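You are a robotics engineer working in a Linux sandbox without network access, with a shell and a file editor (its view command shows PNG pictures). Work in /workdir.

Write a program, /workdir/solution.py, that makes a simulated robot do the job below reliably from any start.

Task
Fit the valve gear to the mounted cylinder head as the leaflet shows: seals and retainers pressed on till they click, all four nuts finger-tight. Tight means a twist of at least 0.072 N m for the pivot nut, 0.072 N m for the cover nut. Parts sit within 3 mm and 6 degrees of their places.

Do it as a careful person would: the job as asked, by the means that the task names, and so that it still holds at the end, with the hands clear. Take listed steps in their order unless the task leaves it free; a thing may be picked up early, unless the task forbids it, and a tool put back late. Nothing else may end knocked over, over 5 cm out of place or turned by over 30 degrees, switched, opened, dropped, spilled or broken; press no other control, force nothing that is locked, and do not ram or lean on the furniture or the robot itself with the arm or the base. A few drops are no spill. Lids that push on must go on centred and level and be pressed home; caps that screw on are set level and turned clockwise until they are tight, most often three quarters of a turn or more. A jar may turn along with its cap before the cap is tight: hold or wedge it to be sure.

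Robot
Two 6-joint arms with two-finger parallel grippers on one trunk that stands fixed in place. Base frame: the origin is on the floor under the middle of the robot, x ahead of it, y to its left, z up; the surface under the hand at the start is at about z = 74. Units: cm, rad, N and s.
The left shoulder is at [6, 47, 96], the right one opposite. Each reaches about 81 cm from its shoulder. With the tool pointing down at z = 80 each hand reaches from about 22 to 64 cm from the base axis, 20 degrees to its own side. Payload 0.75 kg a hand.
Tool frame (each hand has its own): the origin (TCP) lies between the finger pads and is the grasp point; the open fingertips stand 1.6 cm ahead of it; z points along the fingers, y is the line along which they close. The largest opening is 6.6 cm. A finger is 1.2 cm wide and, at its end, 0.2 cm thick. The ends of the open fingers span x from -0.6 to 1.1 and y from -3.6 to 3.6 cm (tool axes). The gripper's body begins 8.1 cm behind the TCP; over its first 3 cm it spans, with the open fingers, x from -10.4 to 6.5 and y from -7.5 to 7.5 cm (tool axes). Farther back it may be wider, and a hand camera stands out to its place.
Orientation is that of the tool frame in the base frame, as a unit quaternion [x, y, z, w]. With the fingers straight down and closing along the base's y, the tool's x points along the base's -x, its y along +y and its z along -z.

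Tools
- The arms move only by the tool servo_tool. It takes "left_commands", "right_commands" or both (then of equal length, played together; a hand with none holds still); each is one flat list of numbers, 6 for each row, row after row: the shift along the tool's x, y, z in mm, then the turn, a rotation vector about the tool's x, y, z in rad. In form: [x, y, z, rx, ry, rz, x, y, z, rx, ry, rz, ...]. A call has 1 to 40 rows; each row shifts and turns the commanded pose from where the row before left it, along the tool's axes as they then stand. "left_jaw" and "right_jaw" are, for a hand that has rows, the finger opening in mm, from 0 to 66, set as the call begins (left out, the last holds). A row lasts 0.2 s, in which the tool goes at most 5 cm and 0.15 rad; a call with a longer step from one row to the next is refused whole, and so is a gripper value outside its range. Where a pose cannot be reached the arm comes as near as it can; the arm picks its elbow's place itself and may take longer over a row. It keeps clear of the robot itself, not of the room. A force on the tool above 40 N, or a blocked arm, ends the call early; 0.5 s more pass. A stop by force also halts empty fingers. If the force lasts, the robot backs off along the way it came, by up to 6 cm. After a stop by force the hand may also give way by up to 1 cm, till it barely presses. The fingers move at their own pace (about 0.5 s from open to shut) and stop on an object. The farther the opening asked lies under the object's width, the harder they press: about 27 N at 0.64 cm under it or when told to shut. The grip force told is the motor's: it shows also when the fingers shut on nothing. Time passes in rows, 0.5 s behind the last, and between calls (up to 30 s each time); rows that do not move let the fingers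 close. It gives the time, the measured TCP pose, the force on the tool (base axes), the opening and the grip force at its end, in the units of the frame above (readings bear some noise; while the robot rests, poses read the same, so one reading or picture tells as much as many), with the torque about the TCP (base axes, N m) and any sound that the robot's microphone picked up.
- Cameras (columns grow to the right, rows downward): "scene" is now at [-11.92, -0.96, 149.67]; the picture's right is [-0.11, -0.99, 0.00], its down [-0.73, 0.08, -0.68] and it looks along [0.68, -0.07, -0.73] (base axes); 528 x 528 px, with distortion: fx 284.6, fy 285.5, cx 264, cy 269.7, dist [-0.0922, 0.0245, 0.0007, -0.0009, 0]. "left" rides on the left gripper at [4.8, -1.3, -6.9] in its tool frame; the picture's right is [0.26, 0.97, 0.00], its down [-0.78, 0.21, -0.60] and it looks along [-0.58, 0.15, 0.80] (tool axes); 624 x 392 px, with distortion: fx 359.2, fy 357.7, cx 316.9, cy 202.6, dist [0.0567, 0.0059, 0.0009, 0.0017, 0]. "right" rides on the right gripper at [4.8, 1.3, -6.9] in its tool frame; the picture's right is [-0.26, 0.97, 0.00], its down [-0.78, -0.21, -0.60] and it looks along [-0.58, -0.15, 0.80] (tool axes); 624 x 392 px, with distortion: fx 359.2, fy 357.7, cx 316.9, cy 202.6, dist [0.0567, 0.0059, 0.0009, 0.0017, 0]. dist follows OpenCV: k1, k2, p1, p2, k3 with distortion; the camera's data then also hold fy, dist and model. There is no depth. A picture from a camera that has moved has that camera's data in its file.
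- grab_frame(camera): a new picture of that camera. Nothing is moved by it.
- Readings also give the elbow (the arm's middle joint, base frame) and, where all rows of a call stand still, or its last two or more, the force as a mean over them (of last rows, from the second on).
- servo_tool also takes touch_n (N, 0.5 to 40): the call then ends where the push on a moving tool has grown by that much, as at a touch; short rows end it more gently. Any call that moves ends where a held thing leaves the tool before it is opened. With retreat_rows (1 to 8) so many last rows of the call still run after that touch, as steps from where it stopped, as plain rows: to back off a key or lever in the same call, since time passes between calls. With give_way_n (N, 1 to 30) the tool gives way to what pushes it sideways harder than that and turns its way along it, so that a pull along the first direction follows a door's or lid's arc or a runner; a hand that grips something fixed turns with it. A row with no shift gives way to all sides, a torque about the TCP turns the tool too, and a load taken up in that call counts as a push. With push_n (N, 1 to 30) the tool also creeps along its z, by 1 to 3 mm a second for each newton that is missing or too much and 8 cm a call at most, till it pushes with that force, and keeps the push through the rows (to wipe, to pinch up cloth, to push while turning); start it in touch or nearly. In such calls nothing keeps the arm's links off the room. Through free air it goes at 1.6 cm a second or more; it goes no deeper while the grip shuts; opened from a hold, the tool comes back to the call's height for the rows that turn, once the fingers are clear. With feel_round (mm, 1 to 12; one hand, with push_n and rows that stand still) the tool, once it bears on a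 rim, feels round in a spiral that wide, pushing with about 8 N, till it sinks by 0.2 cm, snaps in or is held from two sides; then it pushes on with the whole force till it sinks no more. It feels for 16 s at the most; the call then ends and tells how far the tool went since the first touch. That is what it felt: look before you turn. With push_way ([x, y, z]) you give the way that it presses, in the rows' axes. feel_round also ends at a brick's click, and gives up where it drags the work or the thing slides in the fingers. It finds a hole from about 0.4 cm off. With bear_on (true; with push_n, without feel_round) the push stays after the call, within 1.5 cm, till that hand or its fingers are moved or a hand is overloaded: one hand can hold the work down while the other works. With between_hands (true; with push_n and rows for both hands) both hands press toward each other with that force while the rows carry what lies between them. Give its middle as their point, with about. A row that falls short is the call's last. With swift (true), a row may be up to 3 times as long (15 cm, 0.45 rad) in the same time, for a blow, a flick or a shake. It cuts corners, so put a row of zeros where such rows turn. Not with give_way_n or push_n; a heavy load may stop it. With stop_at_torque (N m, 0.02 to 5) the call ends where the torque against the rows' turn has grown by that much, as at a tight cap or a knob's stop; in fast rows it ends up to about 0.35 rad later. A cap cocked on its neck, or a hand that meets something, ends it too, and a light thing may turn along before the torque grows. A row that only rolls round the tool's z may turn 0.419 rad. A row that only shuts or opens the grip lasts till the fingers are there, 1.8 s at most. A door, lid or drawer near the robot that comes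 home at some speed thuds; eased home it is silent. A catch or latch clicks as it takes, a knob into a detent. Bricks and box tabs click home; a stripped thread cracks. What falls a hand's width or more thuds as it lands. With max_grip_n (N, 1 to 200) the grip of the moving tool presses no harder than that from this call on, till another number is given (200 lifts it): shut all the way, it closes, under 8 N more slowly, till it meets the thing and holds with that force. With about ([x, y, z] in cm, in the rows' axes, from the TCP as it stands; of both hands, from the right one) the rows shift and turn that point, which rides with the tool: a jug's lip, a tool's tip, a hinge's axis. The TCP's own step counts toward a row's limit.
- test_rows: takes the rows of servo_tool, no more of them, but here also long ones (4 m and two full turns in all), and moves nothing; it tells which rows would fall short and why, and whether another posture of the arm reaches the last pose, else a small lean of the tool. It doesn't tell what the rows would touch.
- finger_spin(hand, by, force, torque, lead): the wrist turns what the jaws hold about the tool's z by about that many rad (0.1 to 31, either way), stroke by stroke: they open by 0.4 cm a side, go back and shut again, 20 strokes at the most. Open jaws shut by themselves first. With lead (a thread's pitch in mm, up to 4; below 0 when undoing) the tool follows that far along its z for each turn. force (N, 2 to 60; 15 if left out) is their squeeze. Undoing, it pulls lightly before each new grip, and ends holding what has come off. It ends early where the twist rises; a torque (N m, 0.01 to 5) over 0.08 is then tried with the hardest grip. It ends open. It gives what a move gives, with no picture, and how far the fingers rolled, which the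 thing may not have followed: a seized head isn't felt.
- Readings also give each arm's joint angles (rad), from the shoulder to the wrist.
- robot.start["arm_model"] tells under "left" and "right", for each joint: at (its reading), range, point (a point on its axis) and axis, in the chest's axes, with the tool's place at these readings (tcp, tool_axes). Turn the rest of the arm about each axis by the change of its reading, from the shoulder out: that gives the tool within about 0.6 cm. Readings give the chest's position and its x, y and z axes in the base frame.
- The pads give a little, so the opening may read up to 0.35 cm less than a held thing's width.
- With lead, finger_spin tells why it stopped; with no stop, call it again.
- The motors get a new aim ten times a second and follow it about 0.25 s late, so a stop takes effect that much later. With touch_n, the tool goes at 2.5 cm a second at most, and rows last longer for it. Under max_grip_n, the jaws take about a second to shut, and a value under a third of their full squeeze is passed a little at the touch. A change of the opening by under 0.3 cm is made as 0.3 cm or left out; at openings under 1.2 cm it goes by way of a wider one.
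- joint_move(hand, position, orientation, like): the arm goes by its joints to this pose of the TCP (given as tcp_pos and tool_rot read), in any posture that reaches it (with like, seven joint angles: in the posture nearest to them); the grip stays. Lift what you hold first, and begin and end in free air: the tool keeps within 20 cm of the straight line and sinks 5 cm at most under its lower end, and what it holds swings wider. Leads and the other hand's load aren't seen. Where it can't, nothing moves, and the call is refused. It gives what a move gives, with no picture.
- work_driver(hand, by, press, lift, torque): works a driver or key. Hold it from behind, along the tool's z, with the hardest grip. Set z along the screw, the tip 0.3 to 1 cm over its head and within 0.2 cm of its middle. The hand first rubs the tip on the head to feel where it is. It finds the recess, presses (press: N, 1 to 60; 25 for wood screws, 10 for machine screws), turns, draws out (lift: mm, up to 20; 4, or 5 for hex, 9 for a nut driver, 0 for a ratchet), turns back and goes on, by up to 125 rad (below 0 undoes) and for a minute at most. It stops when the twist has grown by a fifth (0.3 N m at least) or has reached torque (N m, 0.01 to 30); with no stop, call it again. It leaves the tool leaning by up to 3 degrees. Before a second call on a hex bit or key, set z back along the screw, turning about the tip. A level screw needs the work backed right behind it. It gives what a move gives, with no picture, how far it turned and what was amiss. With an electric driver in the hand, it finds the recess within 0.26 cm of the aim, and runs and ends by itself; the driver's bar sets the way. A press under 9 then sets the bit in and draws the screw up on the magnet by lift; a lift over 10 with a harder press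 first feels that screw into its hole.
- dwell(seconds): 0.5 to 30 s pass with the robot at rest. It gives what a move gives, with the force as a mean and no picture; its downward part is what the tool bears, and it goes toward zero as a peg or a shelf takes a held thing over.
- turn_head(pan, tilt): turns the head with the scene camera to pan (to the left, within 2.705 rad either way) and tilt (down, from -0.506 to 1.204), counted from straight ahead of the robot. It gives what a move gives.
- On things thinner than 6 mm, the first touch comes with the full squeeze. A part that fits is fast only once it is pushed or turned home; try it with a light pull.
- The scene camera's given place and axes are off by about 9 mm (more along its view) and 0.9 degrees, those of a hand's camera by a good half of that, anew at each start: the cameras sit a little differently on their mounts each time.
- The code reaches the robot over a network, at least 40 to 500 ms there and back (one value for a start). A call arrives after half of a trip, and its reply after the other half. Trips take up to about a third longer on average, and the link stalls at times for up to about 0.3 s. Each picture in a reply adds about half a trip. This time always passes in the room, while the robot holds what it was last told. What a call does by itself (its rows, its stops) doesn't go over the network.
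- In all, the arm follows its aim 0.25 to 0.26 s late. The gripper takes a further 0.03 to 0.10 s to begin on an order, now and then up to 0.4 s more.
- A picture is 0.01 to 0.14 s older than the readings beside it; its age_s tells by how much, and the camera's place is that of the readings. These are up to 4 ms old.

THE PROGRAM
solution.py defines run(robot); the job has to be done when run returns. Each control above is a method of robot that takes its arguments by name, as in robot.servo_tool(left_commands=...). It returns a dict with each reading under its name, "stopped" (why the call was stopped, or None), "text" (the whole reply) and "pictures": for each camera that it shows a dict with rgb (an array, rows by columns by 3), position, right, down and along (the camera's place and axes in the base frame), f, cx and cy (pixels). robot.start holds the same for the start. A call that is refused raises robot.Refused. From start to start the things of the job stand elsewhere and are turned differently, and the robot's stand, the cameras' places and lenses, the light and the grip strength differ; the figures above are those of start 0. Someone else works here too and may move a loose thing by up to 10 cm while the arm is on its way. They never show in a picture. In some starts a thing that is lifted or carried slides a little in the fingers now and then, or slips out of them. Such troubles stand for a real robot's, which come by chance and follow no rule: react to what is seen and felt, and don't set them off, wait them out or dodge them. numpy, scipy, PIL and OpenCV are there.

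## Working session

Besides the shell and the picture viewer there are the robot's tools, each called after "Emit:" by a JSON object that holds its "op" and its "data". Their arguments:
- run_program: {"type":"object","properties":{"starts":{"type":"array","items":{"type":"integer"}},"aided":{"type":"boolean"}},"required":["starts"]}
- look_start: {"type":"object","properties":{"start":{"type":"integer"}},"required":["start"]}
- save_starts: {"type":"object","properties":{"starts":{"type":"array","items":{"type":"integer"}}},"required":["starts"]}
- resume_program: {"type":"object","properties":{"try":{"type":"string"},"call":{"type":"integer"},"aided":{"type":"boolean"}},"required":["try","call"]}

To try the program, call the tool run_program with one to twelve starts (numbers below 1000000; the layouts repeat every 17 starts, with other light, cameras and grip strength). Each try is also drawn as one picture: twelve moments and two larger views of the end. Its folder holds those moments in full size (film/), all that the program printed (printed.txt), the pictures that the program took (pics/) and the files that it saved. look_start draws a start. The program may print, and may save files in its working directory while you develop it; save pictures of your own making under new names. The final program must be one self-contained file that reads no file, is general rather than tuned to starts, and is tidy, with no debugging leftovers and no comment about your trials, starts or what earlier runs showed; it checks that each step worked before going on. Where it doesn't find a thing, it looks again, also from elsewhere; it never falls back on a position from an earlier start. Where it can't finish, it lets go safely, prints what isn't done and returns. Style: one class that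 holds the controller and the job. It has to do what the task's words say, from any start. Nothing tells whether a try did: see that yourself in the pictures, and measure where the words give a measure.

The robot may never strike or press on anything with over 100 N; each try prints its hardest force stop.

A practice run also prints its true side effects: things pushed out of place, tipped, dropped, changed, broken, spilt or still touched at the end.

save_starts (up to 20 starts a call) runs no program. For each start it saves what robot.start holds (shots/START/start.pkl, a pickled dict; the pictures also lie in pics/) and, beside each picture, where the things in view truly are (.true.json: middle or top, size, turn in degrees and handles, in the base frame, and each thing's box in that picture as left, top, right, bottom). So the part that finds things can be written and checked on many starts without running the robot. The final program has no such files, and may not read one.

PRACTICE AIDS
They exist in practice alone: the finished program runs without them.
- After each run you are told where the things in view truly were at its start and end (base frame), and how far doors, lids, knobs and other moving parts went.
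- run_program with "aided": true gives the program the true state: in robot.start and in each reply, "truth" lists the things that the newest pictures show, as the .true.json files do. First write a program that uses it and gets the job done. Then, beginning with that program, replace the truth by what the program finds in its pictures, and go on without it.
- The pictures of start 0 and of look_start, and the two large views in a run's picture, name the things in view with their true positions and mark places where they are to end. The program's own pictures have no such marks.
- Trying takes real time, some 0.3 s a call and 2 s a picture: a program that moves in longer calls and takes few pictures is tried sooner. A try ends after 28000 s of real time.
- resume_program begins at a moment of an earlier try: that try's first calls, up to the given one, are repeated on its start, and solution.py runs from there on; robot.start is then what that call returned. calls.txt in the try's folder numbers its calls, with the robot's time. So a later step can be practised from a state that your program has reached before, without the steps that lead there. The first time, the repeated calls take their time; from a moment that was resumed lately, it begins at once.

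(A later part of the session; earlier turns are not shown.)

```bash
cd /workdir; cat src/j_job.py; cat src/f_see.py
```

```text
    # -------------------------------------------------------------------------- the work

    def carry(self, thing, spot, plan):
        self.show_plan(plan, thing)
        self.tried = (plan.arm.name, plan.hold.kind)
        self.pick(thing, plan)
        if plan.end is None:
            self.put_aside(plan.arm)
        elif not plan.final:
            self.set_down(plan.arm, plan.end)
        elif "nut" in spot.name:
            self.start_nut(plan.arm, spot, plan.end)
        else:
            self.put_on(plan.arm, spot, plan.end)

    def free_up(self, thing, spot):
        """Pushes a part over the bench till a hand can take it; tells whether there was a way to."""
        name, pushes = thing.name, 0
        while pushes < 8 and not self.within_reach(thing, spot, thing.pose):
            push = self.plan_shove(thing, spot)
            if push is None:
                break
            self.note("SHOVE", name, thing.pose[:2, 3], push.shift, push.arm.name, "rod" if push.load else "fingers", 180 - lean_of(push.grip) / DEG, push.grip[2, 0] > 0)
            self.shove(thing, push)
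            thing, pushes = min(self.loose(name), key=lambda other: norm(middle_of(other) - middle_of(thing))), pushes + 1
        for arm in self.arms:
            if arm.holds:
                self.put_aside(arm)
        return pushes > 0

    def look_ahead(self):
        """While a rod is still free to push with, brings the small parts for the later steps within reach."""
        self.tried = "look ahead"
        for name in ("rocker", "pivot nut", "cover nut") * (self.shunned[self.tried] < 3):
            for thing in self.loose(name):
                if thing in self.things:
                    self.free_up(thing, [spot for spot in self.seats if spot.name == name][-1])

    def fetch(self, spot):
        """Takes a part from the bench a step on toward its seat."""
        self.seek(spot.name)
        if spot.name == "rod":
            self.look_ahead()
        things = sorted(self.loose(spot.name), key=lambda thing: -thing.sure)[:self.needed()[spot.name]]
        for thing in sorted(things, key=lambda thing: -thing.pose[1, 3] * spot.place[1, 3]):
            plan = self.plan_carry(thing, spot)
            if plan:
                return self.carry(thing, spot, plan)
        if not any(self.free_up(thing, spot) for thing in things):
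            for thing in things:
                self.lose(thing, has_toppled(thing))
            raise Trouble(f"no hand can take the {spot.name}")

    def check(self, spot):
        """Inspects the part on a seat, and does what is still needed to get it home."""
        found = self.inspect(spot)
        if found.sure < SEEN:
            self.lose(spot.part, True)
            self.look_for_lost()
            if found.sure < 0.35 or not self.wanted()[spot.name]:
                raise Trouble(f"the {spot.name} is not on its seat")
        self.leave_on(spot, found.offset)
        if self.is_seated(spot, found.offset) and spot.efforts >= ("nut" in spot.name) + 2 * (spot.name in PRESSED):
            spot.done = True
        elif "nut" in spot.name:
            self.tighten(spot)
        elif spot.name in PRESSED:
            self.press(spot)
        else:
            spot.part.base, spot.part.spread = None, np.array([0.3, 0.3, 0.3, 0.06, 0.06, spot.part.spread[5]])
            plan = self.plan_carry(spot.part, spot)
            if plan is None:
                raise Trouble(f"the {spot.name} is caught where no hand can take it")
            self.carry(spot.part, spot, plan)

    def recover(self, spot):
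        """After a setback, frees the hands: what is still held goes back on the bench."""
        for arm in (arm for arm in self.arms if not arm.parked):
            held = arm.holds
            self.call("dwell", seconds=1.0)
            if held:
                offset = inv(self.head.pose) @ self.tool(arm) @ held.place
                over_seat = norm((offset - spot.place)[:2, 3]) < 1.2
                if arm.opening > 0.4 * held.hold.width:
                    rise = (spot.entry + 1.3 if over_seat else 3.4) - offset[2, 3]
                    self.slide(arm, shifted(self.tool(arm), max(rise, 0.1) * UP), speed=0.5, free=False)
                    self.put_aside(arm)
                    continue
                arm.holds, held.thing.pose = None, self.head.pose @ offset
                self.lose(held.thing, True)
                if over_seat:
                    self.leave_on(spot, pose(spot.place[:3, 3], yaw_of(offset)))
            elif arm.squeeze > 3 and arm.opening > 0.2:
                self.grip(arm, arm.opening + 0.9)
            if self.clearance(self.tool(arm), arm.opening) < 1.5 or self.tool(arm)[2, 3] < TABLE + 5:
                self.back_off(arm)

    def install(self, spot):
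        """Gets a part home on its seat, meeting whatever goes wrong on the way."""
        self.shunned.clear()
        upset = False
        for _ in range(24):
            try:
                self.tried = None
                (self.recover if upset else self.check if spot.part else self.fetch)(spot)
                upset = False
            except SETBACKS as trouble:
                print(f"{trouble}; trying again")
                self.note("TROUBLE", trouble)
                self.shunned[self.tried] += 1
                upset = True
            if spot.done and not upset:
                return
        raise Trouble(f"the {spot.name} could not be fitted")

    def work(self):
        self.get_ready()
        try:
            self.survey()
        except SETBACKS as trouble:
            print(f"{trouble}; going on with what has been found")
        for spot in self.seats:
            self.install(spot)

    def withdraw(self):
        """Leaves what is still held on the bench, takes the hands away and tells what is not done."""
        undone = [spot for spot in self.seats if not spot.done]
        for _ in range(3):
            try:
                if undone and self.head:
                    self.recover(undone[0])
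                for arm in self.arms:
                    self.park(arm)
                break
            except SETBACKS as trouble:
                print(trouble)
        for arm in self.arms:
            if arm.holds:
                self.let_go(arm)
        print("not done: " + ", ".join(spot.name for spot in undone) if undone else "the valve gear is fitted")


def run(robot):
    job = ValveGearJob(robot)
    try:
        job.work()
    except SETBACKS as trouble:
        print(trouble)
    job.withdraw()

    # ------------------------------------------------------------------------- seeing

    def look(self, arm):
        """A hand's view; it also tells how a held thing lies in the fingers."""
        view = view_of(self.robot.grab_frame(camera=arm.name)["pictures"][arm.name])
        view.arm, view.q, view.opening = arm, arm.q.copy(), arm.opening
        view.held = [(fingers_form(round(arm.opening, 2)), inv(arm.mount))]
        view.pose, arm.view = self.tool(arm) @ arm.mount, view
        if arm.holds:
            view.shows_load = self.in_hand(view)
            view.held.append((arm.holds.thing.form, inv(arm.mount) @ arm.holds.place))
        return view

    def in_hand(self, view):
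        """Finds how the held thing lies between the fingers; tells whether the picture shows it."""
        held, tool = view.arm.holds, self.tool(view.arm, view.q)
        found = self.find_held(view, tool, held)
        if found.score > 0.35:
            held.place, held.seen = inv(tool) @ found.pose, True
        return found.score > 0.35

    def find_held(self, view, tool, held, play=0.0):
        """The best fit of a thing between a tool's fingers; play is the covariance of that tool's place in the view."""
        thing, scale, best = held.thing, min(held.thing.form.radius, 2), None
        thing.pose = tool @ held.place
        carry = carried_to(thing.pose[:3, 3], apply(tool, [0, 0, 1.4]))
        usual = (0.1, 1.5) if not (thing.name == "rod" and thing.base) else (0.03, 1.0) if held.seen else (0.1, 0.3)
        for shift, swing in (usual, (0.4, 6.0), (0.5, 15.0)):
            spread = np.r_[shift, 0.03, shift, np.array([0.5, swing, 0.5]) * DEG * scale]
            found = self.search(view, thing, carry @ spread_along(tool, spread) @ carry.T + play)
            if best is None or found.score > best.score + 0.08:
                best = found
            if best.score > (0.6 if swing < 2 else 0.5) and best.surprise < 3:
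                break
        if thing.name == "gasket":
            return self.rolled(view, tool, thing, best.pose, play)
        return self.swung(view, tool, thing, best, play) if thing.name == "rod" else best

    def rolled(self, view, tool, gasket, place, play):
        """The gasket may also roll about the bar by which it is held: the fit that explains most edges."""
        tip, normal, others = apply(tool, [0, 0, 1.5]), place[:3, 2], self.blockers(view, gasket)
        bar = unit(np.cross(tool[:3, 1], normal))
        axes, carry = np.c_[bar, np.cross(normal, bar), normal], carried_to(place[:3, 3], tip)
        cover = carry @ spread_along(axes, [0.15, 0.03, 0.1, 6 * DEG, 3 * DEG, 1 * DEG]) @ carry.T + play
        swings = [turn(axes @ [roll, pitch, 0] * DEG) for roll in range(-15, 16, 3) for pitch in (-3, 0, 3)]
        fits = [fit(view, gasket.form, place, cover, others, 6, pose(tip - swing @ tip, axes=swing) @ place, 6) for swing in swings]
        return max(fits, key=lambda f: (f.score - 0.5) * f.length - 0.3 * f.surprise ** 2)

    def swung(self, view, tool, rod, found, play):
        """A rod's foot may have swung aside while its top looks the same: the fit that explains clearly more edges."""
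        top, others = apply(found.pose, 10.75 * UP), self.blockers(view, rod)
        carry = carried_to(found.pose[:3, 3], top)
        cover = carry @ spread_along(tool, [0.15, 0.03, 0.15, 0.7 * DEG, 10 * DEG, 0.7 * DEG]) @ carry.T + play
        swings = [turn(tool[:3, 1] * angle * DEG) for angle in np.arange(-24, 24.1, 1.5)]
        fits = [fit(view, rod.form, found.pose, cover, others, 5, pose(top - swing @ top, axes=swing) @ found.pose, 6)
                for swing in swings]
        return max([found, *fits], key=lambda f: (f.score - 0.45) * f.length + 3 * (f is found))

    @staticmethod
    def weight_of(view, info, place):
        """What a fit tells of how a part stands to the head, whose own distance the view leaves in doubt."""
        ray = np.r_[unit(place[:3, 3] - view.pose[:3, 3]), 0, 0, 0]
        noise = np.diag(np.repeat([0.03, 0.3 * DEG], 3) ** 2) + np.outer(ray, ray) * 0.2 ** 2
        return info - info @ np.linalg.solve(info + np.linalg.inv(noise), info)

    def watch(self, arm):
        """The other hand's view of this one at work, with the camera's pose in the frame of the base; None if it fails."""
        view, tool = self.look(self.partner(arm)), self.tool(arm)
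        view.held += [(fingers_form(round(arm.opening, 1), True), inv(view.pose) @ tool),
                      (arm.holds.thing.form, inv(view.pose) @ tool @ arm.holds.place)]
        found = self.sight(view, arm.holds.base, 0.45)
        if found:
            view.eye, view.held = inv(found.pose) @ view.pose, view.held[:2]
        return found and view

    def cross_check(self, own, other):
        """Joins what both hands' cameras show of a held part; tells whether the other one's view helped."""
        held, tool, spread = own.arm.holds, self.tool(own.arm), np.repeat([0.3, 2 * DEG], 3)
        other.pose, own.held = held.frame @ other.eye, own.held[:1]
        second = self.find_held(other, tool, held, np.diag(spread ** 2 / 5))
        if second.score < 0.5 or second.length < 20:
            return False
        first = fit(own, held.thing.form, second.pose, spread, self.blockers(own, held.thing), 5)
        rows = [(self.weight_of(view, found.info, second.pose), step_between(second.pose, found.measured))
                for view, found in ((own, first), (other, second)) if found.score > 0.45]
        step = np.linalg.solve(np.diag(spread ** -2.0) + sum(w for w, _ in rows), sum(w @ miss for w, miss in rows))
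        self.note("    crossed", first.score, second.score, second.length, step_between(tool @ held.place, nudged(second.pose, step)) * np.repeat([10, 1 / DEG], 3))
        held.place = inv(tool) @ nudged(second.pose, step)
        return True

    def find_mount(self, arm, views):
        """Finds the camera's place on the hand from the fingertips' outlines; tells whether they fit."""
        cover = spread_along(arm.mount, [0.7, 0.7, 1.2, *[0.6 * DEG] * 3])
        across, along = np.linspace(-2.4, 2.4, 7), np.linspace(-2.8, 2.8, 15)
        places = [pose(arm.mount[:3, :3] @ shift) for shift in itertools.product(across, across, along)]
        shown = [(Record(**{**vars(view), "pose": arm.mount, "held": []}), fingers_form(round(view.opening, 2)))
                 for view in views]
        starts = [fit(view, form, np.eye(4), cover, start=start).pose
                  for view, form in shown[-3:] for start in sweep(view, form, places, 22, keep=8)]
        fits = max(([fit(view, form, np.eye(4), cover, reach=5, start=start) for view, form in shown] for start in starts),
                   key=lambda row: sum(f.score for f in row))
        self.note("fingers", np.array([f.score for f in fits]), np.array([f.pose[2, 3] for f in fits]))
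        if np.mean([f.score for f in fits]) < (0.6 if len(views) < 6 else 0.53):
            return False
        info = np.linalg.inv(cover) + sum(f.info for f in fits)
        step = np.linalg.solve(info, sum(f.info @ step_between(np.eye(4), f.measured) for f in fits))
        arm.mount = inv(nudged(np.eye(4), step)) @ arm.mount
        for view in views:
            view.held = [(view.held[0][0], inv(arm.mount))]
            view.pose = self.tool(arm, view.q) @ arm.mount
        return True

    def new_thing(self, name, place, doubt=2.0, sure=1.0):
        """A thing that stands on the table about here."""
        toppled = lean_of(place) > 1
        height, tilt = (0.4, 0.08) if name == "gasket" else (0.03, 0.015) if toppled else (0.01, 0.001)
        turned = 1e-3 if PERIOD[name] == 0 and abs(place[2, 2]) > 0.99 else 0.15
        spread = np.array([doubt, doubt, height, tilt, tilt, turned])
        return Record(name=name, form=self.forms[name], pose=place, rest=place, spread=spread, slots=None, seat=None,
                      base=None, sure=sure)

    def forget(self, thing):
        """Strikes a thing, and what rests on it, from the list."""
        if thing:
            self.things = [other for other in self.things if other is not thing and other.base is not thing]
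            if thing.seat:
                thing.seat.part = None

    def lose(self, thing, dropped):
        """Notes that a thing has to be found anew, and whether it may have toppled."""
        self.forget(thing)
        self.lost_at, self.barren = middle_of(thing), []
        if dropped:
            self.dropped.add(thing.name)

    def sight_noise(self, view, thing):
        """What the arm's play and a picture's blur add to a sighting, as a covariance."""
        eye, point = view.pose[:3, 3], thing.pose[:3, 3]
        rates = carried_to(point, self.tool(view.arm, view.q)[:3, 3]) * np.repeat([0.035, 0.1 * DEG], 3)
        ray, pixel = point - eye, norm(point - eye) / (view.f * thing.form.radius)
        depth = np.r_[ray * 0.5 * pixel, 0, 0, 0]
        return rates @ rates.T + np.outer(depth, depth) + np.diag(np.repeat([0, pixel], 3) ** 2)

    def doubt_of(self, view, thing):
        """The covariance of the pose at which this view should show the thing."""
        rates = self.error_rates(view.arm, view.q, thing.pose[:3, 3])
        if thing.slots is None:
            cover = rates @ self.belief[np.ix_(view.arm.slots, view.arm.slots)] @ rates.T + np.diag(thing.spread ** 2)
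        else:
            slots, rates = np.r_[view.arm.slots, thing.slots], np.c_[rates, -np.eye(6)]
            cover = rates @ self.belief[np.ix_(slots, slots)] @ rates.T
        return 2 * (cover + self.sight_noise(view, thing))

    def blockers(self, view, thing):
        """The things that may stand between the camera and this one."""
        eye, middle = view.pose[:3, 3], middle_of(thing)
        out = []
        for other in self.things:
            to = middle_of(other) - eye
            along = np.clip(to @ unit(middle - eye), 0, norm(middle - eye))
            if other is not thing and norm(to - unit(middle - eye) * along) < other.form.radius + thing.form.radius:
                out.append((other.form, other.pose))
        return out

    def search(self, view, thing, cover):
        """The best fit of a thing's shape within its doubt."""
        ray = middle_of(thing) - view.pose[:3, 3]
        flat, size = np.eye(3) - np.outer(unit(ray), unit(ray)), thing.form.radius * view.f / norm(ray)
        across = math.sqrt(np.linalg.eigvalsh(flat @ cover[:3, :3] @ flat)[-1]) * view.f / norm(ray)
        depth = math.sqrt(unit(ray) @ cover[:3, :3] @ unit(ray))
        others, starts = self.blockers(view, thing), [thing.pose]
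        if across > 4:
            shares = (0, -0.8, 0.8, -1.6, 1.6) if depth / norm(ray) * size > 2.5 else (0,)
            places = [shifted(thing.pose, unit(ray) * depth * share) for share in shares]
            starts = sweep(view, thing.form, places, min(2.5 * across + 4, 110), others)
        fits = [fit(view, thing.form, thing.pose, cover, others, min(8.0, 3 + 2 * across), start) for start in starts]
        return max(fits, key=lambda f: f.score * min(f.length, 12) / 12 - 0.004 * f.surprise ** 2)

    def sight(self, view, thing, least):
        """Looks for a thing where it is believed to be; a sighting corrects it and the arm's errors."""
        view.pose = self.tool(view.arm, view.q) @ view.arm.mount
        if thing.name == "stand":
            thing.form = stand_form([rod.offset[1, 3] for rod in self.things if rod.base is thing])
        cover = self.doubt_of(view, thing)
        found = self.search(view, thing, cover)
        if found.score < 0.85 * usual_score(thing.name, thing.pose) and found.length >= 8:
            wider = self.search(view, thing, cover + np.diag(np.repeat([0.1, 0], 3)))
            found = wider if wider.score > found.score + 0.1 else found
        if found.score < least or found.length < 8 or found.surprise > 5:
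            return None
        self.record(view, thing, found)
        return found

    def pose_in(self, view, thing):
        """The pose of the head or the stand as this very view shows it."""
        found = self.sight(view, thing, 0.3)
        return found.pose if found else thing.pose

    def record(self, view, thing, found):
        spin = np.r_[0, 0, 0, thing.pose[:3, 2]] * (PERIOD[thing.name] == 0)
        noise = self.sight_noise(view, thing) + np.outer(spin, spin) + np.eye(6) * 1e-9
        weight = found.info - found.info @ np.linalg.solve(found.info + np.linalg.inv(noise), found.info)
        if thing.slots is None:
            thing.pose = thing.rest = nudged(thing.rest, step_between(thing.rest, found.pose) * [1, 1, 0, 0, 0, 1])
            thing.spread = np.r_[5, 5, thing.spread[2:]]
        relative = inv(view.pose) @ found.pose
        self.sightings.append(Record(arm=view.arm, q=view.q, thing=thing, weight=weight,
                                     relative=inv(view.pose) @ found.measured))
        self.calibrate()
        view.pose = self.tool(view.arm, view.q) @ view.arm.mount
        found.pose = view.pose @ relative

    def calibrate(self):
        """Solves for the arms' errors and the things' poses that explain all sightings best."""
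        things = list({id(s.thing): s.thing for s in self.sightings}.values())
        for k, thing in enumerate(things):
            thing.slots = np.arange(6) + 36 + 6 * k
        stiffness = 1 / np.concatenate([ERROR_SPREAD, ERROR_SPREAD] + [thing.spread for thing in things]) ** 2
        for _ in range(6):
            info = np.diag(stiffness)
            pull = -stiffness * np.concatenate([arm.error for arm in self.arms]
                                               + [step_between(thing.rest, thing.pose) for thing in things])
            for s in self.sightings:
                seen = self.tool(s.arm, s.q) @ s.arm.mount @ s.relative
                miss = step_between(s.thing.pose, seen)
                slots, rates = np.r_[s.arm.slots, s.thing.slots], np.c_[self.error_rates(s.arm, s.q, seen[:3, 3]), -np.eye(6)]
                s.misfit = math.sqrt(max(miss @ s.weight @ miss, 0))
                weighted = rates.T @ s.weight * min(1, 4 / (s.misfit + 1e-9))
                info[np.ix_(slots, slots)] += weighted @ rates
                pull[slots] -= weighted @ miss
            self.belief = np.linalg.inv(info)
            step = self.belief @ pull
            for arm in self.arms:
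                arm.error = arm.error + step[arm.slots]
            for thing in things:
                thing.pose = nudged(thing.pose, step[thing.slots])
            if step @ info @ step < 1:
                break
        for thing in self.things:
            if thing.base:
                thing.pose = thing.base.pose @ thing.offset
```

```bash
cd /workdir; sed -n 243,285p src/g_plan.py; cat dev/devjob.py; cat dev/go.sh; cat /tmp/w2.py
```

```text
        points = np.vstack([apply(other.pose, self.clouds[other.name][::5]) for other in self.things if other is not thing])
        return points * [1, 1, 0] + (TABLE + 0.1) * UP

    def free_places(self, thing, count):
        """The roomiest places of the bench for a thing, not far from the middle of the arms' reach."""
        taken, rows, chosen = self.footprints(thing), [], []
        radius = np.linalg.norm(thing.form.corners[:, :2], axis=1).max()
        for x, y in itertools.product(np.arange(radius - 23, 10, 1.5), np.arange(radius - 38, 38 - radius, 2)):
            place = apply(self.head.pose, [x, y, 0]) * [1, 1, 0] + TABLE * UP
            room = np.linalg.norm(taken - place, axis=1).min() - 0.75 * radius
            if room > 0.8 and max(-x, abs(y) - 5) > 9 + 0.7 * radius:
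                rows.append((min(room, 4.0) - 0.08 * abs(place[1]) - 0.1 * abs(place[0] - 37), place))
        for _, place in sorted(rows, key=lambda row: -row[0]):
            if len(chosen) < count and all(norm(place - other) > 4 for other in chosen):
                chosen.append(place)
        return chosen

    def free_holes(self):
        """The stand's empty holes, as seats."""
        return [seat("rod", stand, 0, y, 0.4, [3.4], 0.6, 0.12) for stand in self.things if stand.name == "stand"
                for y in (2, -2) if not any(rod.base is stand and rod.offset[1, 3] * y > 0 for rod in self.things)]

    def free_poses(self, thing):
        """Ways to leave a thing for a while, each as the poses in which it looks the same."""
        yaws = np.arange(0, PERIOD[thing.name] or 1e-3, 15 * DEG)
        if thing.name == "rod":
            poses = [hole.base.pose @ hole.place for hole in self.free_holes()]
        elif thing.name == "gasket":
            poses = [sticks.pose @ pose(0.8 * UP, yaw) for sticks in self.things if sticks.name == "sticks" for yaw in yaws]
        else:
            taken = self.footprints(thing)
            poses = [pose(place, yaw) for place in self.free_places(thing, 11) for yaw in yaws]
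            poses = [place for place in poses if gap_to(thing.form, apply(inv(place), taken), 1.0) > 0.8]
        return [self.turns_of(place, PERIOD[thing.name] or 20 * DEG) for place in poses]

    def plan_righting(self, thing):
        """How to pinch a toppled part so that the hand can then turn it upright, or nearly."""
        rows, places = [], self.free_places(thing, 5)
        for arm, (point, line, width), side, tilt, over in itertools.product(
                self.arms, pinches_of(thing.name), (1, -1), np.array([10, 20, 30, 35, 40, 45]) * DEG, (0, 1)):
            across = thing.pose[:3, :3] @ line
            axes = tool_axes(bearing(across) + side * math.pi / 2, tilt, over)
            tool = pose(apply(thing.pose, point) - 1.1 * axes[:, 2], axes=axes)
import sys,time,os; sys.path.insert(0,'/workdir/dev')
from common import *
load(globals(),['a_geom.py','b_view.py','c_parts.py','d_arm.py'])
exec(compile(''.join(open('/workdir/src/'+f).read() for f in sorted(os.listdir('/workdir/src')) if f[0]>='e' and f.endswith('.py')),'job','exec'))
NAME={'stem seal':'seal','valve spring':'spring','spring retainer':'retainer','guide plate':'plate','push rod':'rod','rocker arm':'rocker','pivot nut':'pivot nut','cork gasket':'gasket','rocker cover':'cover','cover nut':'cover nut'}
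def from_truth(t):
    n=NAME[t['name']]; yaw=(t['yaw']+90)*DEG; c=np.array(t['centre']); z=t['foot_top_z'][0]
    if n=='plate': c=c-level(yaw)*1.11
    if n=='gasket': z=c[2]-.1
    if n in('pivot nut','cover nut'): yaw=t['yaw']*DEG
    return n,pose([c[0],c[1],z],yaw)
class Loader(pickle.Unpickler):
    def find_class(s,m,n): return Record if n in('SimpleNamespace','Record') else super().find_class(m,n)
import types; sys.modules['rec']=types.ModuleType('rec'); sys.modules['rec'].Record=Record; Record.__module__='rec'
class Counting:
    def __init__(s,robot,job): s.r=robot; s.j=job; s.start=robot.start; s.Refused=getattr(robot,'Refused',KeyError)
    def __getattr__(s,name):
        def f(**kw):
            s.j.ncall+=1; r=getattr(s.r,name)(**kw); s.j.truth=r.get('truth') or s.j.truth; s.last=r
            extra=[l for l in r['text'].split('\n') if not l.startswith(('left_','right_','chest','head pan','clock','right joints','left joints','stops so far'))]
            if extra and name!='grab_frame': s.j.note('  !!',name,str(extra)[:170])
            return r
        return f
class Dev(ValveGearJob):
    npic=0; ncall=0; truth=(); head0=None; PICS=True
    def __init__(s,robot):
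        super().__init__(robot); s.robot=Counting(robot,s); s.truth=robot.start.get('truth',())
    def note(s,*a):
        if a[0]=='TROUBLE' and not isinstance(a[1],Trouble): import traceback; a+=('BUG',traceback.format_exc()[-600:])
        print('%.0f #%d'%(s.reply['clock'],s.ncall),*[np.round(x,2) if isinstance(x,(float,np.ndarray)) else x for x in a],flush=True,file=open('log.txt','a'))
    def state(s,arm,tag):
        h=arm.holds; d=step_between(h.seated,inv(h.frame)@s.tool(arm)@h.place); s.note('   ',tag,'mm',(d[:2]*10).round(1),'z',s.height(arm),'deg',np.degrees(d[3:]).round(1),'F',arm.force.round(0),'w',arm.opening,*([s.true_near(h.thing.name,s.tool(arm)@h.place)] if tag in('past','pulled') or h.thing.name=='gasket' else []))
    def swung(s,view,tool,g,found,play):
        f=super().swung(view,tool,g,found,play); d=step_between(g.pose,f.pose); s.mark(view,g,f); s.note('    swung score %.2f len %d'%(f.score,f.length),(d[:3]*10).round(1),np.degrees(d[3:]).round(1)); return f
    def rolled(s,view,tool,g,place,play):
        f=super().rolled(view,tool,g,place,play); d=step_between(g.pose,f.pose); s.mark(view,g,f); s.note('    rolled score %.2f len %d'%(f.score,f.length),(d[:3]*10).round(1),np.degrees(d[3:]).round(1)); return f
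    def stroked(s,stroke,widths,width,doubtful,z,trim,arm):
        if doubtful or max(widths)>width+.03 or min(widths)<width-.3 or stroke%6==0: s.note('   stroke',stroke,np.array(widths),z,trim,arm.force)
    def tag(s,v):
        if not hasattr(v,'id'): s.npic+=1; v.id=s.npic; v.marks=[]; v.label=''; s.dump(v)
    def in_hand(s,v): s.tag(v); return super().in_hand(v)
    def look(s,arm):
        v=super().look(arm); r=s.robot.last; s.tag(v)
        if s.head0 is None and s.head: s.head0=np.array([*(np.round((s.head.pose[:2,3]-[0,2])/5)*5+[0,2]),74])
        d=dict(picture=dict(r['pictures'][arm.name]),hand=arm.name,q=v.q,opening=v.opening,pose=v.pose,mount=arm.mount,truth=r.get('truth'),holds=arm.holds and (arm.holds.thing.name,arm.holds.place),things=[(t.name,t.pose) for t in s.things],bench=arm.bench)
        pickle.dump(d,open('v%03d.pkl'%v.id,'wb'))
        return v
    def dump(s,v): cv2.imwrite('v%03d.jpg'%v.id,draw(v,v.marks,1.5,label='%d %s'%(v.id,v.label),gamma=.8),[1,85])
    def mark(s,view,thing,f):
        if hasattr(view,'id'): view.marks.append(outline(view,thing.form,f.pose,s.blockers(view,thing)).pixels); view.label+=' %s %.2f'%(thing.name,f.score); s.dump(view)
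    def search(s,view,thing,cover,*a,**k):
        f=super().search(view,thing,cover,*a,**k); d=step_between(thing.pose,f.pose); s.mark(view,thing,f)
        if hasattr(view,'id'): s.note('  v%d'%view.id,thing.name,'score %.2f len %d sur %.1f'%(f.score,f.length,f.surprise),'mm',(d[:3]*10).round(1),'deg',np.degrees(d[3:]).round(1))
        return f
    def true_near(s,name,place):
        c=[t for t in s.truth if NAME.get(t['name'])==name]
        if not c: return 'TRUE -'
        t=min(c,key=lambda t:norm(t['centre'][:2]-place[:2,3])); p=from_truth(t)[1]
        return 'TRUE %s yaw %d tilt %d'%((p[:3,3]-s.head0).round(2),np.degrees(yaw_of(p)),t['tilt'])
    def inspected(s,view,spot,head,fits,f):
        s.mark(view,spot.part,f); seat=max([g for g in fits if s.is_seated(spot,g.offset)],key=lambda g:g.sure,default=None); rest=max([g for g in fits if not s.is_seated(spot,g.offset)],key=lambda g:g.sure,default=None)
        s.note('INSPECT v%d'%view.id,spot.name,'score %.2f sure %.2f len %d'%(f.score,f.sure,f.length),'seat %.2f other %.2f'%(seat.sure if seat else 0,rest.sure if rest else 0),f.offset[:3,3],'yaw %.0f tilt %.0f'%(np.degrees(yaw_of(f.offset)),np.degrees(lean_of(f.offset))),s.is_seated(spot,f.offset),s.true_near(spot.name,s.head.pose@spot.place))
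    def show_plan(s,p,thing):
        over=p.hold.place[2,0]>0; hd=lambda P:round(np.degrees(bearing((P@p.hold.place)[:3,0]*(1 if over else -1))))
        s.note('PLAN',thing.name,thing.pose[:2,3],'%s t%d %s c%.1f at%s h%d>%d'%(p.arm.name,round(180-lean_of(p.hold.place)/DEG),'AB'[int(over)]+' skew'*(p.hold.span>p.hold.width),p.cost,apply(p.hold.place,[0,0,1.6])[:2].round(1),hd(p.start),0 if p.end is None else hd(p.end)),'' if p.final else 'RIGHT' if p.end is None else 'STAGE %s'%p.end[:2,3])
    def install(s,spot):
        if spot.done: return
        s.save('%02d'%[id(x) for x in s.seats].index(id(spot))); super().install(spot); s.note('DONE',spot.name,s.true_near(spot.name,s.head.pose@spot.place))
    def glide(s,arm,path,speed=4.0,free=True,push=None,pause=0,**o):
        q0,a0,t0,lag=arm.q.copy(),arm.aim.copy(),s.reply['clock'],arm.lag.copy(); r=super().glide(arm,path,speed,free,push,pause,**o)
        pickle.dump(dict(arm=arm.name,q0=q0,a0=a0,path=np.array(path),aim=arm.aim,q1=arm.q,way=arm.way,free=free and push is None,ok=r,t0=t0,t1=s.reply['clock'],lag=lag,synced=arm.synced,holds=arm.holds and arm.holds.thing.name,by=sys._getframe(2).f_code.co_name,links=vars(arm.links)),open('moves.pkl','ab')); return r
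    def pick(s,thing,plan):
        super().pick(thing,plan); arm=plan.arm
        if thing.name in DROPS and DROPS[thing.name] and not has_toppled(thing):
            h,a=DROPS[thing.name].pop(0); T=s.tool(arm)
            if h>0 or a: s.slide(arm,nudged(T,np.r_[0,0,h,T[:3,1]*a*DEG]),free=False)
            s.note('TESTDROP',thing.name,h,a); s.grip(arm,arm.opening+.8); arm.holds=None; s.grip(arm,0,4); arm.holds=Record(thing=thing,hold=plan.hold,place=inv(plan.hold.place)); raise Trouble('test drop')
    def shove(s,thing,push):
        s.note('  before',s.true_near(thing.name,thing.pose)); super().shove(thing,push); s.note('  after',s.true_near(thing.name,thing.pose),'expected',(thing.pose-s.head.pose)[:2,3])
    def tighten(s,spot):
        s.turning=spot; s.nw=0
        try: super().tighten(spot)
        finally: s.turning=None
    def send(s,arm,aims,opening=None,**o):
        r=super().send(arm,aims,opening,**o)
        if WATCH and getattr(s,'turning',None):
            s.nw+=1; T=inv(s.head.pose)@s.tool(arm); tip=apply(T,[0,0,1.6])
            s.note('      w','rows',len(aims),'tip',(tip-[*s.turning.place[:2,3],0]).round(2),'lean',round(180-lean_of(T)/DEG,1),'yaw',round(bearing(T[:3,0])/DEG),'F',arm.force.round(0),'w',arm.opening,arm.squeeze,s.true_near(s.turning.name,s.head.pose@s.turning.place))
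            if s.nw<WATCH: s.look(arm); s.note('       pic',s.npic)
        return r
    def recover(s,spot):
        s.ntr=getattr(s,'ntr',0)+1; s.save('t%02d'%s.ntr)
        if s.ntr>LIMIT: raise SystemError('too many troubles')
        super().recover(spot)
    def save(s,tag):
        keep=[a.view for a in s.arms]
        for a in s.arms: a.view=Record(**{k:vars(a.view)[k] for k in('f','centre','size','valid')})
        d={k:v for k,v in vars(s).items() if k not in('robot','reply','clouds')}
        pickle.dump(d,open('ck_%s.pkl'%tag,'wb')); s.note('CHECKPOINT',tag,'call',s.ncall)
        for a,v in zip(s.arms,keep): a.view=v
    @classmethod
    def resume(c,robot,path):
        s=c.__new__(c); vars(s).update(Loader(open(glob.glob(path)[0],'rb')).load()); s.robot=Counting(robot,s); s.reply=robot.start; s.ntr=0
        s.forms=part_forms(); s.clouds={n:cloud_of(f) for n,f in s.forms.items()}
        for t in s.things+[a.holds.thing for a in s.arms if a.holds]:
            if t.name!='stand': t.form=s.forms[t.name]
        vars(s).pop('watch',0); vars(s).setdefault('dropped',set()); vars(s).setdefault('barren',[])
        for x,y in zip(s.seats,assembly(s.head)): x.base=s.head; x.sway=y.sway
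        return s
LIMIT=14; WATCH=0; TASK=None; DROPS={}
def main(robot,resume=None,upto=17):
    import traceback
    J=Dev.resume(robot,'/workdir/runs/'+resume) if resume else Dev(robot)
    try:
        if not resume: J.get_ready(); J.survey(); J.note('THINGS',[(t.name,round(t.sure,2)) for t in J.things])
        elif '/ck_t' in resume: J.recover(next(x for x in J.seats if not x.done))
        if TASK: J.save('S'); TASK(J)
        for spot in J.seats[:upto]: J.install(spot)
        if upto<17: [J.park(arm) for arm in J.arms]
        else: J.withdraw()
        J.note('FINISHED')
    except Exception: J.note('FAILED',traceback.format_exc()[-700:])
    J.note('cpu',time.process_time())

def guarded(J,f,spot,n=4):
    for _ in range(n):
        try: return f()
        except Trouble as t: J.note('TROUBLE',t); J.recover(spot)
def task_shove(J):
    for name in dict.fromkeys(s.name for s in J.seats):
        spot=[s for s in J.seats if s.name==name][-1]
        if name in('rod','gasket'): continue
        def f():
            J.seek(name)
            for thing in J.loose(name):
                if thing in J.things and (name in('rocker','pivot nut','cover nut') or not J.plan_carry(thing,spot)): J.free_up(thing,spot)
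        guarded(J,f,spot)

def lay(J,thing,angle):
    try: return lay_(J,thing,angle)
    finally: vars(J).pop("slant_in_hand",0); vars(J).pop("free_poses",0)
def lay_(J,thing,angle):
    """dev: leaves an upright part toppled by picking it and releasing it turned"""
    rows=[]
    stance=pose(axes=turn([angle*DEG,0,0])); fake=Record(**vars(thing)); name=thing.name
    keep=ValveGearJob.slant_in_hand
    def slant(t,grip):
        top=grip[:3,:3].T@stance[2,:3]
        if abs(angle)==90 and name!='rocker':
            c=unit(np.cross(grip[:3,1],UP)); top=max([grip[:3,:3].T@c,-grip[:3,:3].T@c],key=lambda v:-v[2])
        return math.acos(np.clip(-top[2],-1,1)),unit(np.cross(-UP,top))
    J.slant_in_hand=slant; P=globals()['pinches_of']
    if name=='rocker': globals()['pinches_of']=lambda n:P(n)[:1]
    plan=J.plan_righting(thing); globals()['pinches_of']=P
    if plan:
        J.show_plan(plan,thing); J.pick(thing,plan); fp=J.free_poses; J.free_poses=lambda t:[]; J.put_aside(plan.arm); del J.free_poses
    del J.slant_in_hand
    return plan
def task_topple(J,todo):
    for name,angle in todo:
        spot=[s for s in J.seats if s.name==name][-1]
        def f():
            J.seek(name)
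            things=sorted(J.loose(name),key=lambda t:t.pose[0,3])
            J.note('LAY',name,angle,any(lay(J,t,angle) for t in things))
        guarded(J,f,spot)
        for k in range(4):
            def g():
                J.seek(name); J.note('  truth',[(t['centre'],t['tilt'],t['yaw']) for t in J.truth if NAME.get(t['name'])==name],'belief',[(middle_of(t).round(1),round(lean_of(t.pose)/DEG),round(t.sure,2)) for t in J.loose(name)])
                down=[t for t in J.loose(name) if has_toppled(t)]
                if not down: return True
                plan=J.plan_carry(down[0],spot)
                if not plan: J.note('NO PLAN'); return True
                J.carry(down[0],spot,plan)
            if guarded(J,g,spot): break

def task_drop(J,names):
    rng=np.random.default_rng(int(J.head.pose[0,3]*1000))
    for name in names:
        spot=[s for s in J.seats if s.name==name][-1]
        def f():
            J.seek(name)
            rows=[(c,w,t) for t in J.loose(name) if not has_toppled(t) or name=='rod' for c,w in J.takers(t,J.ways_for(t),1)]
            if not rows: return J.note('CANNOT TAKE',name)
            c,w,thing=min(rows,key=lambda r:r[0]); arm=w.arm; J.pick(thing,Record(arm=arm,hold=w.hold,start=w.take[1]))
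            places=J.free_places(thing,6)
            for k in range(600):
                place=places[k//100%len(places)]; h=rng.uniform(2,5)
                axes=tool_axes(rng.uniform(-3,3),0,0)@turn(level(rng.uniform(0,6.3))*rng.uniform(45,80)*DEG)
                part=apply(pose(axes=axes)@arm.holds.place,thing.form.corners); tool=pose(place+[*-part.mean(0)[:2],h-part[:,2].min()],axes=axes)
                if J.strain(arm,tool)<2 and J.clearance(tool,6,thing)>1: break
            J.travel(arm,tool); J.note('DROP',name,h); thing.pose=tool@arm.holds.place; arm.holds=None; J.grip(arm,6.6); J.call('dwell',seconds=2); J.lose(thing,True); J.back_off(arm,4)
        guarded(J,f,spot)
        for k in range(5):
            def g():
                J.seek(name); J.note('  belief',[(middle_of(t).round(1).tolist(),round(lean_of(t.pose)/DEG),round(t.sure,2)) for t in J.loose(name)])
                down=[t for t in J.loose(name) if has_toppled(t)]
                if not down: return True
                plan=J.plan_carry(down[0],spot)
                if not plan: J.note('NO PLAN'); return not J.free_up(down[0],spot)
                if plan.final: plan.end=None
                J.carry(down[0],spot,plan)
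            if guarded(J,g,spot): break
def task_peck(J,n=8):
    spot=J.seats[13]; thing=J.loose('gasket')[0]; plan=J.plan_carry(thing,spot); J.show_plan(plan,thing); J.pick(thing,plan); arm=plan.arm
    J.bring_over(arm,spot,plan.end)
    for k in range(n):
        J.note('PECK',k,J.pass_gate(arm,spot,16.0),'roll',np.degrees(turn_vector(arm.holds.place@arm.holds.hold.place)))
        if k<n-1: J.slide(arm,J.goal(arm,17),speed=.5,free=False); J.take_aim(arm)
    J.put_on(arm,spot,plan.end) if 0 else None
    J.slide(arm,J.goal(arm,17.3),speed=.5,free=False); J.put_on(arm,spot,plan.end)
def task_flat(J):
    spot=J.seats[13]
    def f():
        thing=J.loose('gasket')[0]; rows=[]
        for c,w in J.takers(thing,J.ways_for(thing),12):
            for place in J.free_places(thing,8):
                for strain,at in J.choices(w.arm,w.hold.place,J.turns_of(pose(place),30*DEG),rise=2.0)[:6]:
                    if gap_to(thing.form,apply(inv(at),J.footprints(thing)),1.0)>.5 and J.clearance(shifted(at@w.hold.place,.4*UP),2,thing)>.3: rows.append((c+strain,w,at))
        if not rows: return J.note('NO FLAT PLACE')
        c,w,at=min(rows,key=lambda r:r[0]); J.pick(thing,Record(arm=w.arm,hold=w.hold,start=w.take[1])); J.set_down(w.arm,at); J.note('LAID FLAT',at[:2,3]); J.lose(J.loose('gasket')[0],True)
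    guarded(J,f,spot); J.install(spot)
#!/bin/sh
# usage: go.sh [resume] [upto]
printf "import os; os.environ['OMP_NUM_THREADS']=os.environ['OPENBLAS_NUM_THREADS']='1'\nexec(open('/workdir/dev/devjob.py').read())\ncv2.setNumThreads(1)\ndef run(robot): main(robot,'%s',%s)\n" "$1" "${2:-17}" > /workdir/solution.py
import os; os.environ['OMP_NUM_THREADS']='1'
import sys; sys.path.insert(0,'/workdir/dev'); exec(open('/workdir/dev/devjob.py').read())
os.chdir('/tmp')
J=Dev.resume(Record(start={'clock':0}),'/workdir/runs/%s/ck_%s.pkl'%tuple(sys.argv[1:3])); J.note=lambda *a:print('   ',*[np.round(x,2) if isinstance(x,(float,np.ndarray)) else x for x in a])
for t in J.things: print(t.name,middle_of(t).round(1),round(yaw_of(t.pose)/DEG),round(float(t.sure),2))
spot=J.seats[int(sys.argv[3])]
for thing in J.loose(spot.name):
    ways=J.ways_for(thing); print(thing.pose[:2,3],'reach',sum(bool(w.taking) for w in ways),'takers',[(round(c,1),w.arm.name,w.hold.kind) for c,w in J.takers(thing,ways,4)])
    t0=time.time(); p=J.plan_carry(thing,spot); print('plan',p and p.cost,time.time()-t0)
    if not p:
        print('free',[f[:2].round(1) for f in J.free_places(thing,11)], len(J.free_poses(thing)))
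        print('within',J.within_reach(thing,spot,thing.pose)); t0=time.time(); print(J.plan_shove(thing,spot) is not None,time.time()-t0)
```

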